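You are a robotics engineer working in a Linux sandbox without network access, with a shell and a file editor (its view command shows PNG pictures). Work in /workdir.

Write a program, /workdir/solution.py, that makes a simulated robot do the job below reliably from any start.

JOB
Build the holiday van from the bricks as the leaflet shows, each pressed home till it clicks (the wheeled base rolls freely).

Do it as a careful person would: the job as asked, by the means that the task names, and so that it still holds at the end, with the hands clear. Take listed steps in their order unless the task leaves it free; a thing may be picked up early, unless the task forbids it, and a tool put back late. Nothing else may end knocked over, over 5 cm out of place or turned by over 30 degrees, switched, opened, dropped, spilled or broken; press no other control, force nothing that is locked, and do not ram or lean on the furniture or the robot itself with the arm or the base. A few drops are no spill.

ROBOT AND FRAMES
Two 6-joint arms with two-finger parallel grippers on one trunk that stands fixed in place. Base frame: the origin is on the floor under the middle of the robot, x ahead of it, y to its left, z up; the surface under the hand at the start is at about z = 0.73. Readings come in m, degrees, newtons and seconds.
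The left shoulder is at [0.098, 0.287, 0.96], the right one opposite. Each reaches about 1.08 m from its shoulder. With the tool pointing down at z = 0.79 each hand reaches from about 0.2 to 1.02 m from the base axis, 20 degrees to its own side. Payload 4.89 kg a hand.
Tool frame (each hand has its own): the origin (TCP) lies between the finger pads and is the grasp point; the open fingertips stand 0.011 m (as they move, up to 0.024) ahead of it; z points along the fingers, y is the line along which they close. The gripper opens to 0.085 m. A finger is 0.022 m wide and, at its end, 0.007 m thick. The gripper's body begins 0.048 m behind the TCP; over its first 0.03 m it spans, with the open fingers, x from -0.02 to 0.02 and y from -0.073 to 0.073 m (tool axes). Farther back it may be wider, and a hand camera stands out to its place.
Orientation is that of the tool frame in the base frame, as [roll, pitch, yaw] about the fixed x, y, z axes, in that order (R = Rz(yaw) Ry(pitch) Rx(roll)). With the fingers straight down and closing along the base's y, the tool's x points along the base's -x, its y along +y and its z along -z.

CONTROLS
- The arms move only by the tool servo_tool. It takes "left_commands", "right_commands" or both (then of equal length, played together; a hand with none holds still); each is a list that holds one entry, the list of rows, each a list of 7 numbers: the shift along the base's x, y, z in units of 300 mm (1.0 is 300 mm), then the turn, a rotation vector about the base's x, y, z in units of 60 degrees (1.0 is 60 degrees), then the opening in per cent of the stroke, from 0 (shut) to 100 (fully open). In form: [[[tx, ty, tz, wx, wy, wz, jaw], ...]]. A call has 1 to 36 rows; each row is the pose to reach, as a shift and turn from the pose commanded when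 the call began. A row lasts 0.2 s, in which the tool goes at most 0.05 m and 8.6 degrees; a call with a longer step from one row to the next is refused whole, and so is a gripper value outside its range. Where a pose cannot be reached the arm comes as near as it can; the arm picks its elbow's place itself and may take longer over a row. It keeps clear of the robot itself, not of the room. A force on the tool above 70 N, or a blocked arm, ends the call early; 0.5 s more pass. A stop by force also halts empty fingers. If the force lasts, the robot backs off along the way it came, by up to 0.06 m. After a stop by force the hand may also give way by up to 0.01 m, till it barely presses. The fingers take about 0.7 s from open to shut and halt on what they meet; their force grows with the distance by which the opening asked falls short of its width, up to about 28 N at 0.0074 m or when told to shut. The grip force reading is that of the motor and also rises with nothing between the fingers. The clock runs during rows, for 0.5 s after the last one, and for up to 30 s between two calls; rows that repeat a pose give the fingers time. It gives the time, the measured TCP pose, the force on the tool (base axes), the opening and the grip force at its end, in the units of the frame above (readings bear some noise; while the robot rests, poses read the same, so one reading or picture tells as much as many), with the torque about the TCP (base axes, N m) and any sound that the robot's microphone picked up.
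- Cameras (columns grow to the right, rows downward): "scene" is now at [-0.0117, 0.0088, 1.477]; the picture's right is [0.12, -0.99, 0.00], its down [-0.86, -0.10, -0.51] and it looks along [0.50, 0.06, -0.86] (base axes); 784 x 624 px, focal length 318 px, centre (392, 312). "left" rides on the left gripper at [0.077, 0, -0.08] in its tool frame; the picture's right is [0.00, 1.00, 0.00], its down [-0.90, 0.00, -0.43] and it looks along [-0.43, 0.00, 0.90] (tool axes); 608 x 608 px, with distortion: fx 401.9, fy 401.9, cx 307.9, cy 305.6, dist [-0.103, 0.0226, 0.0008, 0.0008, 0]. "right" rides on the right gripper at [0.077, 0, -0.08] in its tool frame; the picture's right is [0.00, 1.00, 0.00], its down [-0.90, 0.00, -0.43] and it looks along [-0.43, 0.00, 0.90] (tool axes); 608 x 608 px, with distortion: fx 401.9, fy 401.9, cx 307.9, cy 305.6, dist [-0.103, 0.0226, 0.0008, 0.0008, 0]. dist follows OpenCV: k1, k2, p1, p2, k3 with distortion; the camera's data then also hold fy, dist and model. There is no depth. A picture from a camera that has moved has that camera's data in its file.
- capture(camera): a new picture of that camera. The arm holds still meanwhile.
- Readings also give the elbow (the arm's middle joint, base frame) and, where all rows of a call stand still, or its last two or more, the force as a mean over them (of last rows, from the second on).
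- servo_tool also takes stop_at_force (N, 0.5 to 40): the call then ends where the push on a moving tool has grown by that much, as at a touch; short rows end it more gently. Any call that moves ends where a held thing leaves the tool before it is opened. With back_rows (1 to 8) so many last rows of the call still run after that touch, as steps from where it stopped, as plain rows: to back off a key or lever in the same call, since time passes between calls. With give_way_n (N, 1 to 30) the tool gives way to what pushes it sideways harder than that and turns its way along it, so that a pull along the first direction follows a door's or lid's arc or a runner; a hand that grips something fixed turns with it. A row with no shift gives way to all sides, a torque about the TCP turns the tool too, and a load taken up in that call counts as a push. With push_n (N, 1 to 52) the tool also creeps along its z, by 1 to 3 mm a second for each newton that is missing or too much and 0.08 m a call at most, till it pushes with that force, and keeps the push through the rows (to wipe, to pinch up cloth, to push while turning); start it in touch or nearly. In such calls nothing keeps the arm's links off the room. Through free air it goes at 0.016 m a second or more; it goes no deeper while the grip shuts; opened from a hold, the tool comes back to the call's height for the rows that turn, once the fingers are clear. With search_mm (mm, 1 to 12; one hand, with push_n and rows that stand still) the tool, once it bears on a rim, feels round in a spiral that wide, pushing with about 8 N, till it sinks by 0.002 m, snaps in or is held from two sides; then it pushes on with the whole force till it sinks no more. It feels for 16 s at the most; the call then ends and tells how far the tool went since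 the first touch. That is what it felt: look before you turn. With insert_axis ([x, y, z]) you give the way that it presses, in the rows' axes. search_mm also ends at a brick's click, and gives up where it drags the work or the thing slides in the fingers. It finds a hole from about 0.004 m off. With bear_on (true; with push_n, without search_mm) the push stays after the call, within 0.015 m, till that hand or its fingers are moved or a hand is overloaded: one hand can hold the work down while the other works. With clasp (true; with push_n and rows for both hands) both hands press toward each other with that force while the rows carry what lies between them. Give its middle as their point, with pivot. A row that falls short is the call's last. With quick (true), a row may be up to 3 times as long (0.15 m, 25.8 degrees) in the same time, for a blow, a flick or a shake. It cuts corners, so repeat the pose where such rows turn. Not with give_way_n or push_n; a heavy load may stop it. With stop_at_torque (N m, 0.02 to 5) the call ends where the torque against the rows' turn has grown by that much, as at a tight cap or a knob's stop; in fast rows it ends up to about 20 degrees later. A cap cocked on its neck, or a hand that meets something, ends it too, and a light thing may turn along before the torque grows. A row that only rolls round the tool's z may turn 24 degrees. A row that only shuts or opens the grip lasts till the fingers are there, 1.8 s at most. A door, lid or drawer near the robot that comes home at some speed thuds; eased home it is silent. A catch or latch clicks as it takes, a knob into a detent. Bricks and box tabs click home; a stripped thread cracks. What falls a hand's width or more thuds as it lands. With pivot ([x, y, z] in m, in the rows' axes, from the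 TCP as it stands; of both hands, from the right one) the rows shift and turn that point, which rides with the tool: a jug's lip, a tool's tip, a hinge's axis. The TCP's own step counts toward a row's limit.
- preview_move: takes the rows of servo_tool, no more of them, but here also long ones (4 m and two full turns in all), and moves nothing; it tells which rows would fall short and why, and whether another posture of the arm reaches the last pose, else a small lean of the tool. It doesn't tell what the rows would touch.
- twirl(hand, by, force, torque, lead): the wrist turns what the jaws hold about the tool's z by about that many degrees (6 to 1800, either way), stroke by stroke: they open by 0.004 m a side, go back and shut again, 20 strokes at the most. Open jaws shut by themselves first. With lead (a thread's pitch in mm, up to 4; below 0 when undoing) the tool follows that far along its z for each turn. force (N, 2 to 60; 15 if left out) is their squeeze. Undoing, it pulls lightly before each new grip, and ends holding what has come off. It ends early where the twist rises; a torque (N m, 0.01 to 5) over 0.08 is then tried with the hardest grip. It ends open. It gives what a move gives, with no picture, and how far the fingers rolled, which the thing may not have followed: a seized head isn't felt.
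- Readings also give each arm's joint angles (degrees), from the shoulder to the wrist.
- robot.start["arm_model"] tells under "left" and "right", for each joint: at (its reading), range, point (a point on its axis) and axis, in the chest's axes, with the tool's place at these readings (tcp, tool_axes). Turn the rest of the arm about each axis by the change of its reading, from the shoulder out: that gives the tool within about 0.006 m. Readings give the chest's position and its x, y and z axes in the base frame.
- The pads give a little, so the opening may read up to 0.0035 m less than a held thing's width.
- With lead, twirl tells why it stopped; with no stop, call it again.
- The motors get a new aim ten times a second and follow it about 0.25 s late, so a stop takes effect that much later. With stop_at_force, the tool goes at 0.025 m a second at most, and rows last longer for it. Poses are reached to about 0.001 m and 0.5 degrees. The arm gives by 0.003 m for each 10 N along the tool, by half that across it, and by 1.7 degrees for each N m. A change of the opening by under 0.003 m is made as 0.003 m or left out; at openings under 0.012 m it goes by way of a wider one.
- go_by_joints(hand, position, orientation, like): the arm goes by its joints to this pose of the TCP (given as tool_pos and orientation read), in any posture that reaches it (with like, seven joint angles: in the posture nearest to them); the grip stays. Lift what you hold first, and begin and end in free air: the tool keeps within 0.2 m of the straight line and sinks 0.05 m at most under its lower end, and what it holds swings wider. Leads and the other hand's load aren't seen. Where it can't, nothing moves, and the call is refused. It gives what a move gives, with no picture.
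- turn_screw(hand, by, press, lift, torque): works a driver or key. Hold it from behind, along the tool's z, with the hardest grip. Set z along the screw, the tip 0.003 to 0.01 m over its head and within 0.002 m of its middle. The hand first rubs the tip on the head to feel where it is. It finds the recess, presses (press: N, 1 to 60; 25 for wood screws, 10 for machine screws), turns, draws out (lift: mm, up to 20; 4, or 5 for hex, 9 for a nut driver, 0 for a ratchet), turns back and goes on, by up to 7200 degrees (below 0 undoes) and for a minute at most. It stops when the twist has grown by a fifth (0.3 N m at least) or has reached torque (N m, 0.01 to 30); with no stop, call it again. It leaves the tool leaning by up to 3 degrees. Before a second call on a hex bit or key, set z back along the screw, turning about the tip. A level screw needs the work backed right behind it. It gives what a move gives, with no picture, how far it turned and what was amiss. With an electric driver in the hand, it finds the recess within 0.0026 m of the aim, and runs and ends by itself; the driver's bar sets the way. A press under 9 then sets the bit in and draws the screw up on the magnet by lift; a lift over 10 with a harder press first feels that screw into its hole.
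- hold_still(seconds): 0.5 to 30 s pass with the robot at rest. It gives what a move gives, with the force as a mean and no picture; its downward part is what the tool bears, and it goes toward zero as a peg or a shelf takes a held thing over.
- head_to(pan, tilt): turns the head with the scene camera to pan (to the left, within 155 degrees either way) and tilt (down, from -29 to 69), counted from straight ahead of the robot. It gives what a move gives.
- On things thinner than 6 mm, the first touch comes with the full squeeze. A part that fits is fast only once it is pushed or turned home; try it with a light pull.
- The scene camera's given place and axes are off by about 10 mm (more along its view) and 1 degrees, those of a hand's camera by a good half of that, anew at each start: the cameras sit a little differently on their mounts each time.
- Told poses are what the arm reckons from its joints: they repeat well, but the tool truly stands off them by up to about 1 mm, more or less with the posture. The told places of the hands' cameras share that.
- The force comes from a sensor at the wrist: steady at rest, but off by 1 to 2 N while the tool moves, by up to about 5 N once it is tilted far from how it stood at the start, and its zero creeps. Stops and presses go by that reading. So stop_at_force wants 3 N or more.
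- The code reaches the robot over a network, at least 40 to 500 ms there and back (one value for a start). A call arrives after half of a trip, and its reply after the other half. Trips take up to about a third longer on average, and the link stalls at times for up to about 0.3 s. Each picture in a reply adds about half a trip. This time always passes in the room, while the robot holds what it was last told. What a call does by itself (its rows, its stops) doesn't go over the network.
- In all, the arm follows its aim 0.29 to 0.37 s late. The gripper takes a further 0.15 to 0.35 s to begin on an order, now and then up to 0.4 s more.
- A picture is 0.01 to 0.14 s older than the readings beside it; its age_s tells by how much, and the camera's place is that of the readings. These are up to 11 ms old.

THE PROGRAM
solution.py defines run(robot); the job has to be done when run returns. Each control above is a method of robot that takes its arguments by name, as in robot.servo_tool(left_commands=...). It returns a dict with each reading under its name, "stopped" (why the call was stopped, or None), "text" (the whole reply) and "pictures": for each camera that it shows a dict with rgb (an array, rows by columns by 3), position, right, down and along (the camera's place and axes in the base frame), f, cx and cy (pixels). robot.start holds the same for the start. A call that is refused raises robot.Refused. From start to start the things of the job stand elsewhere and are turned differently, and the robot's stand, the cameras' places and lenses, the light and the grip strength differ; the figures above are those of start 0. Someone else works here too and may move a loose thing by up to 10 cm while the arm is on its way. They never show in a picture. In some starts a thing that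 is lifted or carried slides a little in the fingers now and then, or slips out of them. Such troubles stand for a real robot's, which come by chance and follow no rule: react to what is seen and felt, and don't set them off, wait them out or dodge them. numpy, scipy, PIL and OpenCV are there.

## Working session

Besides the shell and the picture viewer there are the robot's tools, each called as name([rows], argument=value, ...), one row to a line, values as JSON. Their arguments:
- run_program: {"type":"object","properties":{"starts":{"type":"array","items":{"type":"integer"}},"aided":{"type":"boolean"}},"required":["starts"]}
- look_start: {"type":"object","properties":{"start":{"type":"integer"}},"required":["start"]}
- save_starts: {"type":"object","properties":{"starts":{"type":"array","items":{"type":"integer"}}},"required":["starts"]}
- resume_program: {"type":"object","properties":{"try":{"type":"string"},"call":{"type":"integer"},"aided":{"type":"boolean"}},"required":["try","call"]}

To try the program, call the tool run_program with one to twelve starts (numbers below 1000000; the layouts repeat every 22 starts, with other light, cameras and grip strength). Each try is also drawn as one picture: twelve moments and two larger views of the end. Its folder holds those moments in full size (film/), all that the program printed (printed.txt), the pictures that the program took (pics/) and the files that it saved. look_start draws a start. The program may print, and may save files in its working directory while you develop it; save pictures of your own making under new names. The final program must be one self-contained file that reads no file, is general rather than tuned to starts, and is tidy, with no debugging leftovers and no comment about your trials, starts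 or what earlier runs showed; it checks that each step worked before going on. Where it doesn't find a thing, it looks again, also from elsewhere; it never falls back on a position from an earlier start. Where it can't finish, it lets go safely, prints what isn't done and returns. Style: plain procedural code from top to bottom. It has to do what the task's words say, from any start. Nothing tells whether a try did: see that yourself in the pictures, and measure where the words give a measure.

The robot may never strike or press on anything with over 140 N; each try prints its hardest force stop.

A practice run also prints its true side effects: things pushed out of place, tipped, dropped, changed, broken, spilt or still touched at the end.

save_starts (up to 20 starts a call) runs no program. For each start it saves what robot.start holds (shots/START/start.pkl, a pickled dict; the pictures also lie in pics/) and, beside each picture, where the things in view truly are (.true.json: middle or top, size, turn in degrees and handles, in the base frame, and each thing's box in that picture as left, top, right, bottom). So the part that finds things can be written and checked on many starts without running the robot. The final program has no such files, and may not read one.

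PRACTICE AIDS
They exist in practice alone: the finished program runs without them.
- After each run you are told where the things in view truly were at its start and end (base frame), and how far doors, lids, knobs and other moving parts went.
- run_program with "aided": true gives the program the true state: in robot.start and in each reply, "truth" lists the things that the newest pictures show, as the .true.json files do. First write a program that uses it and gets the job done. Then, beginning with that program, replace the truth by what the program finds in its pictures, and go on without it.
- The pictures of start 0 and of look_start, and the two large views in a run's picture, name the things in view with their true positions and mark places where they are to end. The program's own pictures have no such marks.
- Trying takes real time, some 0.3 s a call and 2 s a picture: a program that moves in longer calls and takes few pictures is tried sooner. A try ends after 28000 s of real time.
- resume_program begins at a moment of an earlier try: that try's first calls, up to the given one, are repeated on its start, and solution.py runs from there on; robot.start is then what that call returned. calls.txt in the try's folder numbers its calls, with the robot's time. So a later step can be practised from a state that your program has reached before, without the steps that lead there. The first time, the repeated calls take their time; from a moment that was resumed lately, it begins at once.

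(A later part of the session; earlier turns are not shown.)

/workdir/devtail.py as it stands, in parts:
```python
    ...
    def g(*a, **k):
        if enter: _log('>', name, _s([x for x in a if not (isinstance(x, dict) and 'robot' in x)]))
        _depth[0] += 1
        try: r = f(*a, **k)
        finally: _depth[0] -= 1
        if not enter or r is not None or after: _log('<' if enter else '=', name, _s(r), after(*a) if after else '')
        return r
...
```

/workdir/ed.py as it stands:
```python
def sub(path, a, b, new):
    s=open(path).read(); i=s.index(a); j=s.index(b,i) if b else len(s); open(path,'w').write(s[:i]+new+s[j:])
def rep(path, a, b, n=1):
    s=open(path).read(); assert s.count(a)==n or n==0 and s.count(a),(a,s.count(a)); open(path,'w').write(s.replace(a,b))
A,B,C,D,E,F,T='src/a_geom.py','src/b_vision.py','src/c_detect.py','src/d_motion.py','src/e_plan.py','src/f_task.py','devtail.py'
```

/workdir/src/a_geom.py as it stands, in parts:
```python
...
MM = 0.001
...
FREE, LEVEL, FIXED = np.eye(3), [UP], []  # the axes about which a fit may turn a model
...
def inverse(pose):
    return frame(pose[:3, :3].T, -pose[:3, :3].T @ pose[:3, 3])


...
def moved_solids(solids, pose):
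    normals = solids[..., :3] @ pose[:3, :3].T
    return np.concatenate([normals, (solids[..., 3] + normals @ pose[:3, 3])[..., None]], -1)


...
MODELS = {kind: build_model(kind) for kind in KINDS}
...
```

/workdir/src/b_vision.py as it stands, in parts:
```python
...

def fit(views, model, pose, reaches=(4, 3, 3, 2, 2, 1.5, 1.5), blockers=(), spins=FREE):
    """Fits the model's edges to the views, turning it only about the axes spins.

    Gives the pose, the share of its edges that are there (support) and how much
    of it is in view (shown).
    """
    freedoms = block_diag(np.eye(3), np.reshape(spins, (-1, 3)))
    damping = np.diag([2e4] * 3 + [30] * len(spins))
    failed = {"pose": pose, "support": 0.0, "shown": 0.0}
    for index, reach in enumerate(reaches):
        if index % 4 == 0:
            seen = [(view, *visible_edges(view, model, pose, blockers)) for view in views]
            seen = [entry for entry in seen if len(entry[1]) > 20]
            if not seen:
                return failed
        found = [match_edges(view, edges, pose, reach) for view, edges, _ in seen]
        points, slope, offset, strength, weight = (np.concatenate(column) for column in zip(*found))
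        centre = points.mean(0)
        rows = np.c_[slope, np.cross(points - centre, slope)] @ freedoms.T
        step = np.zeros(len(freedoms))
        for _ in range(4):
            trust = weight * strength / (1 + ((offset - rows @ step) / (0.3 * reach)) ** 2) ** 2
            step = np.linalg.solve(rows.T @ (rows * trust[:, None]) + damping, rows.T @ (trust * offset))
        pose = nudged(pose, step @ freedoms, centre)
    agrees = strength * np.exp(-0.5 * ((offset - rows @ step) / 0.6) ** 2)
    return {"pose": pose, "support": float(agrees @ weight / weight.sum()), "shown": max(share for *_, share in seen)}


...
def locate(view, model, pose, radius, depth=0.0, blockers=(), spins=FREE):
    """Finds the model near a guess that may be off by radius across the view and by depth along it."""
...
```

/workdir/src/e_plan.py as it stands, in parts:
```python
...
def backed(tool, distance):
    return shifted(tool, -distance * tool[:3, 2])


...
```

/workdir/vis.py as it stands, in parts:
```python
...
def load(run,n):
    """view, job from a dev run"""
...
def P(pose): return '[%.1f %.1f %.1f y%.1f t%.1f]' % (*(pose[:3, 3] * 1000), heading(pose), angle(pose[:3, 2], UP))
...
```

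View /workdir/o.png

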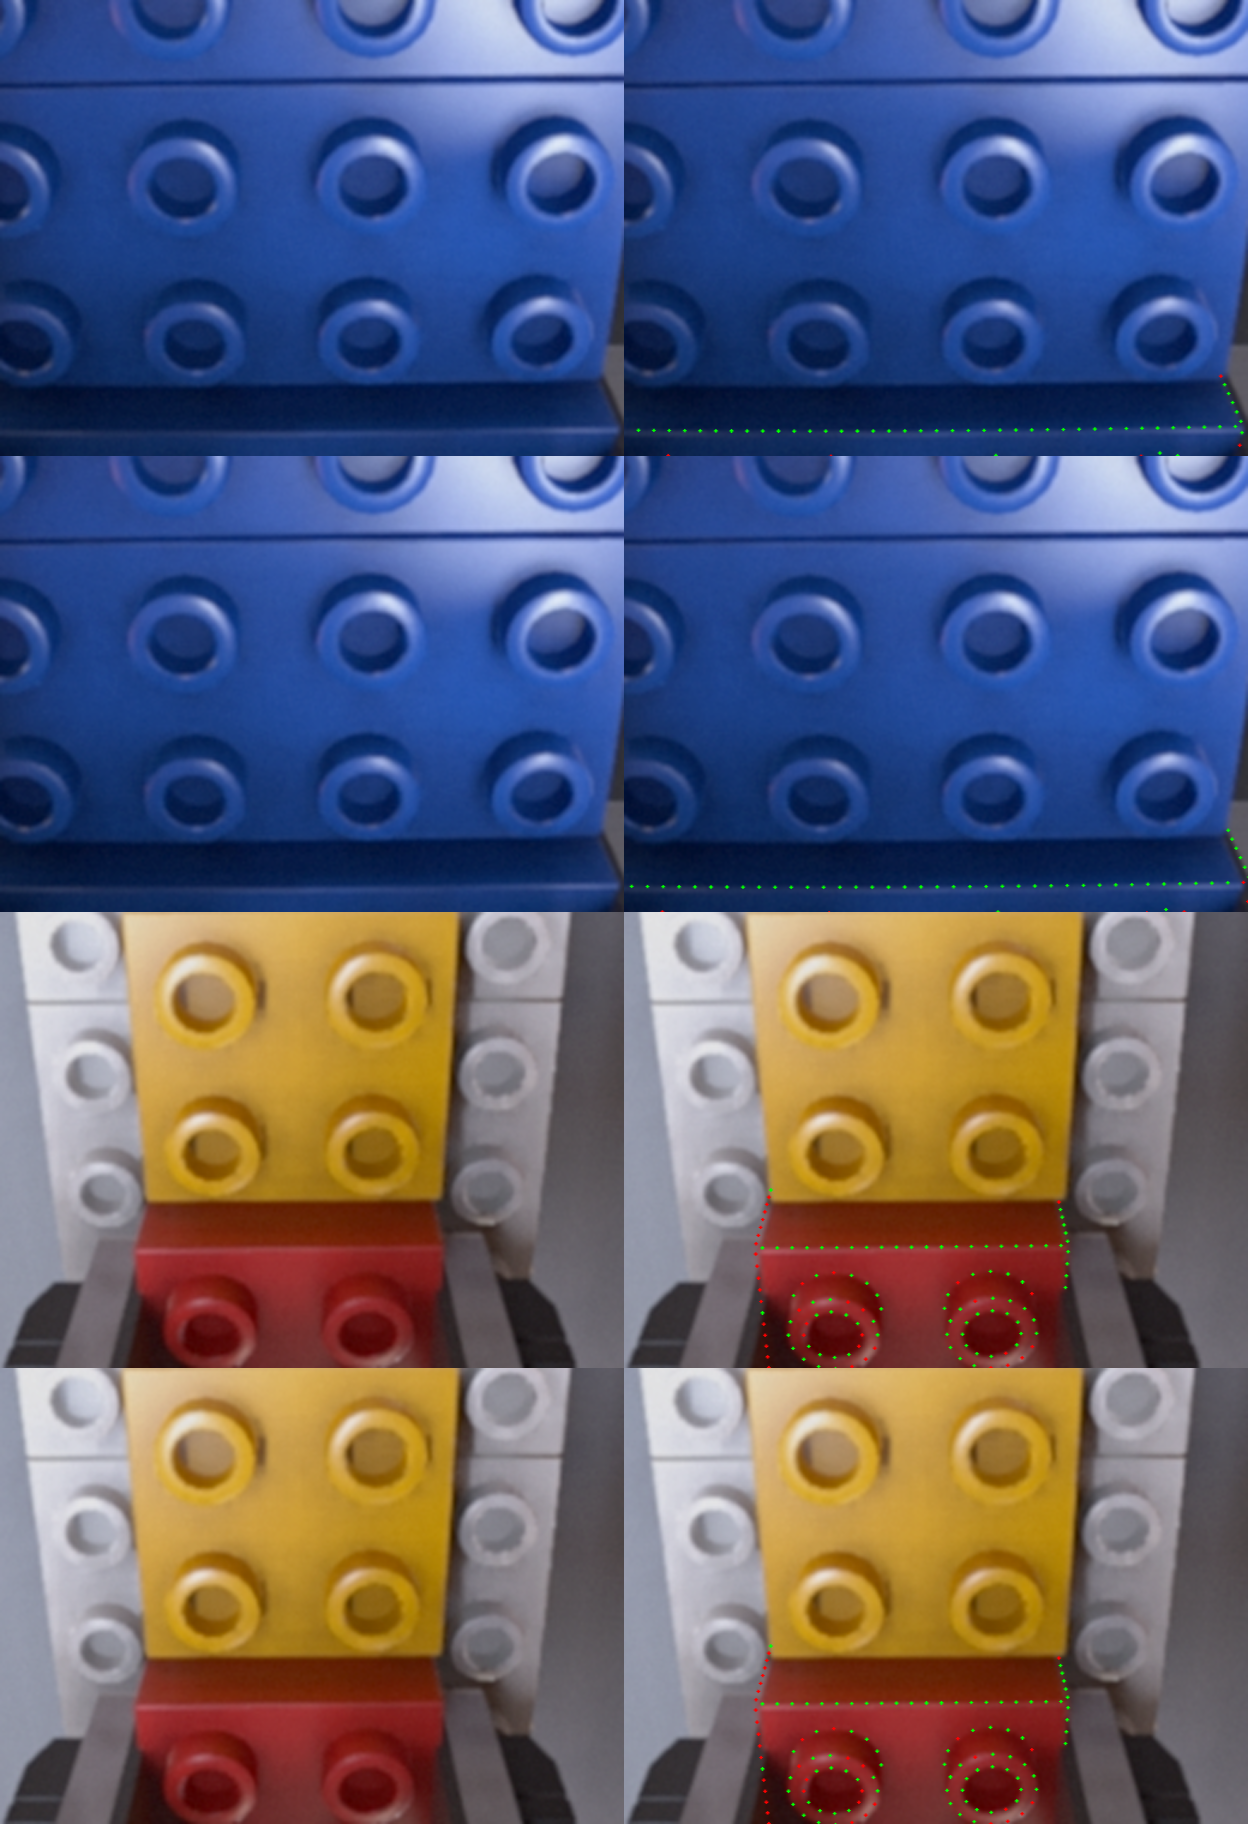

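```bash
cd /workdir && python3 - <<'EOF'
from ed import *
rep(B,'''blockers=(), spins=FREE):
    """Fits the model's edges to the views, turning it only about the axes spins.
''','''blockers=(), spins=FREE, shifts=FREE):
    """Fits the model's edges to the views, turning it only about the axes spins and moving it only along shifts.
''')
rep(B,'''block_diag(np.eye(3), np.reshape(spins, (-1, 3)))
    damping = np.diag([2e4] * 3 + [30] * len(spins))''','''block_diag(shifts, np.reshape(spins, (-1, 3)))
    damping = np.diag([2e4] * len(shifts) + [30] * len(spins))''')
EOF
cat > t28.py <<'EOF'
from vis import *
import sys,re,collections
res=collections.defaultdict(list)
for run in sys.argv[1:]:
    grip=None
    for l in open('runs/%s/log.txt'%run):
        if '> put_on' in l: grip=None; first=True
        if ' look ' in l: n=int(l.split('view')[1])
        if '= measure' not in l: continue
        v,job=load(run,n); h=job['held']; m=MODELS[h['kind']]; tool=v['tool']
        vb=[moved_solids(MODELS['van']['bodies'],job['van']['pose'])]
        spins=[tool[:3,1]]+[(tool@h['grip'])[:3,2]]*(h['kind']=='green')
        if grip is None:
            r=locate(v,m,tool@h['grip'],3*MM,3*MM,vb,spins); grip=inverse(tool)@r['pose']; high=r['support']; g0=grip
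            print('\n',run[-2:],h['kind'],P(grip)[1:-1].split(' y')[0],'%.2f'%high,end=': '); continue
        free=locate(v,m,tool@grip,3*MM,3*MM,vb,spins)
        out=[]
        for sp in (spins,[]):
            r=max((fit([v],m,backed(tool,dz)@grip,blockers=vb,spins=sp,shifts=tool[:3,1:3].T) for dz in np.arange(-1,4.1,1)*MM),key=lambda r:r['support']); out.append(r)
        grip=inverse(tool)@out[1]['pose']; gf=inverse(tool)@free['pose']; gp=inverse(tool)@out[0]['pose']
        pit=lambda g: np.degrees(np.arctan2(g[0,2],-g[2,2]))
        print('[%.1f %.1f|%.1f p%.1f|%.1f %+.0f %+.0f]'%((gf[0,3]-g0[0,3])/MM,(gf[2,3]-g0[2,3])/MM,(gp[0,3]-g0[0,3])/MM,pit(gp)-pit(g0),(grip[2,3]-g0[2,3])/MM,100*(out[0]['support']-free['support']),100*(out[1]['support']-free['support'])),end='')
EOF
(python3 t28.py 018_start54 | cut -c1-250 > o1.txt &  python3 t28.py 018_start56 | cut -c1-250 > o2.txt; wait); cat o1.txt o2.txt
```

```text
 54 brick -0.1 0.2 21.5 0.72: [0.3 0.1|0.0 p-0.1|0.5 -4 -4][-0.2 0.5|-0.1 p0.2|0.3 -2 -2]
 54 brick 0.1 0.3 20.8 0.72: [0.0 -0.1|0.1 p-0.3|-0.3 -0 -1][0.0 -0.1|0.2 p-0.4|-0.2 +0 -2]
 54 brick 0.3 0.4 21.6 0.70: [0.2 -0.1|0.1 p-0.2|0.2 -3 -4][-0.1 -0.0|-0.1 p0.2|-0.1 -0 -1][0.2 0.2|-0.2 p0.5|0.6 -2 -4]
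 54 slope -4.3 -0.0 20.2 0.64: [1.9 -1.8|-0.4 p1.3|-0.2 -8 -12][0.2 -0.2|-0.4 p1.3|-0.1 -5 -4][1.9 -2.0|-0.0 p0.1|-0.3 -4 -4][2.1 -2.1|-0.1 p0.2|-0.2 -9 -10][2.1 -2.3|-0.1 p0.3|-0.3 -5 -9][1.9 -2.5|-0.1 p0.3|-0.7 -10 -11][2.0 -2.6|-0.1 p0.3|-0.8 -3 -
 54 slope -3.9 0.1 20.4 0.60: [0.0 -0.1|-0.1 p0.2|-0.1 -2 -3][1.7 -1.8|-0.1 p0.3|-0.2 -4 -11][1.6 -1.8|-0.1 p0.4|-0.3 -2 -9][1.6 -2.1|-0.1 p0.4|-0.6 -2 -9][0.3 -0.4|-0.1 p0.5|-0.1 -2 -10]
 54 windscreen -0.1 0.0 32.7 0.56: [-0.2 -0.4|-0.1 p0.3|-0.5 -0 -2][0.0 0.2|0.0 p-0.0|0.2 -1 -1]
 54 brick 0.4 0.3 21.3 0.59: [0.1 0.2|-0.0 p0.1|0.2 -1 -1][0.3 -0.2|-0.0 p0.0|0.2 -3 -3][0.3 -0.2|-0.0 p0.1|0.1 -2 -2][0.3 0.3|-0.1 p0.2|0.7 -4 -5][0.5 -0.3|-0.1 p0.2|0.3 -7 -7][0.5 -0.3|-0.1 p0.2|0.2 -6 -6][0.0 0.1|-0.1 p0.2|0.3 -0 -1][0.4 0.2|-0.0 
 54 window -0.5 0.1 40.4 0.72: [0.2 0.1|-0.0 p0.1|0.3 -1 -0][0.4 -0.0|-0.1 p0.1|0.3 -2 -1]
 54 window 0.7 0.1 40.5 0.68: [0.3 -0.3|-0.1 p0.1|-0.0 -1 -1][-0.2 -0.4|0.2 p-0.3|-0.7 -0 -2][0.0 -0.3|0.0 p-0.0|-0.3 +0 -0]
 54 brick 0.0 0.2 21.1 0.61: [0.1 -0.3|0.0 p-0.1|-0.3 -0 -0][0.1 -0.5|-0.0 p0.1|-0.4 +0 +0][0.2 -0.7|0.0 p-0.1|-0.6 +0 -0]
 54 plate -0.2 0.2 19.5 0.70: [0.0 0.2|0.0 p-0.1|0.2 -0 -0][0.2 -0.1|-0.0 p0.1|0.2 -0 -0][-0.1 -0.7|-0.1 p0.5|-0.7 -0 -4][-0.1 -2.2|-0.3 p2.1|-1.5 -1 -25][-0.2 -4.2|-0.5 p3.8|-2.6 -1 -37]
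 54 plate -0.3 -0.1 20.5 0.64: [-0.2 -0.2|0.0 p-0.1|-0.4 -1 -1][-0.1 -0.4|-0.0 p0.3|-0.4 +0 -3][0.1 -1.3|-0.5 p3.1|0.3 -8 -35][-0.1 -2.3|-0.6 p3.9|-0.7 +0 -23][0.2 -4.4|-0.5 p3.5|-2.7 -9 -31]
 54 yellow 0.0 -0.1 30.6 0.64: [-0.2 -0.1|-0.0 p0.0|-0.3 -0 -0]
 54 red 0.3 0.1 30.0 0.60: [1.6 -0.9|0.0 p-0.1|0.3 -9 -7][1.3 -0.9|0.2 p-0.5|-0.0 -4 -4][1.5 -1.2|0.1 p-0.2|-0.0 -3 -2][1.6 -1.2|0.1 p-0.3|0.0 -6 -4][1.6 -1.1|0.2 p-0.5|-0.0 -4 -3][1.3 -1.1|0.2 p-0.5|-0.2 -5 -5][1.2 -1.0|0.2 p-0.6|-0.3 -2 -4][1.5 -1.
 54 green 0.3 -0.1 29.5 0.51: [0.5 0.3|0.2 p-0.6|0.5 -1 -3][0.7 -0.2|0.5 p-1.3|-0.2 -0 -6]

 56 brick 0.4 0.2 21.2 0.73: [-0.1 0.3|-0.0 p0.1|0.1 -1 -1][-0.1 0.3|-0.0 p0.1|0.1 -1 -1][-0.1 0.2|-0.0 p0.2|0.1 -1 -1]
 56 brick 0.6 0.1 21.8 0.70: [-0.1 -0.1|0.3 p-0.7|-0.5 -2 -6][-0.2 -0.3|0.3 p-0.7|-0.7 -3 -7]
 56 brick -4.0 -0.1 21.1 0.71: [-0.1 -0.3|-0.1 p0.2|-0.4 -0 -1][-0.2 -0.3|-0.1 p0.4|-0.3 -0 -1]
 56 slope -4.1 0.1 20.3 0.66: [-0.0 -0.2|-0.2 p0.7|-0.3 -1 -6][-0.3 0.2|-0.2 p0.5|-0.3 -0 -7][-0.3 0.0|-0.2 p0.6|-0.4 +0 -9]
 56 windscreen -0.6 -0.0 33.1 0.64: [0.0 -0.1|-0.1 p0.1|0.1 -2 -2]
 56 brick -0.2 -0.0 20.5 0.69: [0.5 0.4|0.1 p-0.2|1.1 -9 -9][0.8 0.4|-0.0 p0.0|1.3 -15 -15][0.7 0.5|0.0 p-0.1|1.3 -11 -11]
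 56 window -0.7 -0.1 40.3 0.74: [0.6 -0.7|0.1 p-0.1|-0.3 -1 -1][0.4 -0.8|0.2 p-0.3|-0.7 -0 +4][0.5 -0.4|0.2 p-0.2|-0.2 +0 -1][0.7 -0.4|0.0 p-0.1|0.1 +0 +0]
 56 window 0.6 -0.0 40.6 0.70: [-0.2 0.3|-0.1 p0.1|0.1 -0 -0][0.1 0.0|0.1 p-0.2|-0.0 +0 -1]
 56 brick 0.1 0.3 21.2 0.74: [-0.2 -0.2|0.0 p-0.0|-0.4 -2 -2][-0.0 -0.1|-0.0 p0.1|-0.1 -0 +0][0.1 -0.1|-0.0 p0.1|0.1 +0 +0][-0.1 -0.2|0.0 p-0.1|-0.4 +2 +2][-0.2 -0.2|0.1 p-0.3|-0.5 -1 -3][-0.5 -0.1|0.2 p-0.7|-0.6 -4 -8]
 56 plate -0.7 -0.1 19.0 0.77: [-0.2 -0.0|0.0 p-0.2|-0.3 -2 -3][-0.1 -0.2|0.0 p-0.0|-0.2 -0 -0][0.1 -0.2|-0.0 p0.2|-0.0 -0 -1][0.1 -1.2|-0.2 p1.2|-0.6 -2 -18][0.1 -5.4|-0.5 p3.3|-3.8 -1 -17]
 56 plate 0.1 0.1 20.0 0.71: [0.3 0.0|-0.0 p0.2|0.4 -3 -3][0.1 0.1|-0.0 p0.1|0.2 -0 -0][0.0 -0.6|-0.2 p1.1|-0.1 -1 -20][-0.4 -0.9|-0.3 p1.7|-0.7 +0 -20]
 56 yellow -0.3 0.3 30.3 0.68: [0.1 0.3|0.0 p-0.1|0.4 -0 -0][-0.0 -0.0|-0.2 p0.8|-0.1 -1 -3]
 56 red -0.0 -0.3 30.1 0.67: [1.3 -1.4|0.1 p-0.2|-0.3 -3 -5][0.5 -0.5|0.2 p-0.5|-0.3 -0 -1][1.0 -1.3|0.1 p-0.3|-0.4 +2 -3][0.7 -0.5|0.2 p-0.5|-0.2 -1 -3][0.9 -1.0|0.2 p-0.4|-0.4 -1 -2][0.6 -0.4|0.3 p-0.8|-0.2 +1 -4]
 56 green 0.3 0.3 30.8 0.59: [1.0 -1.6|-0.0 p0.1|-0.6 -5 -5]
```

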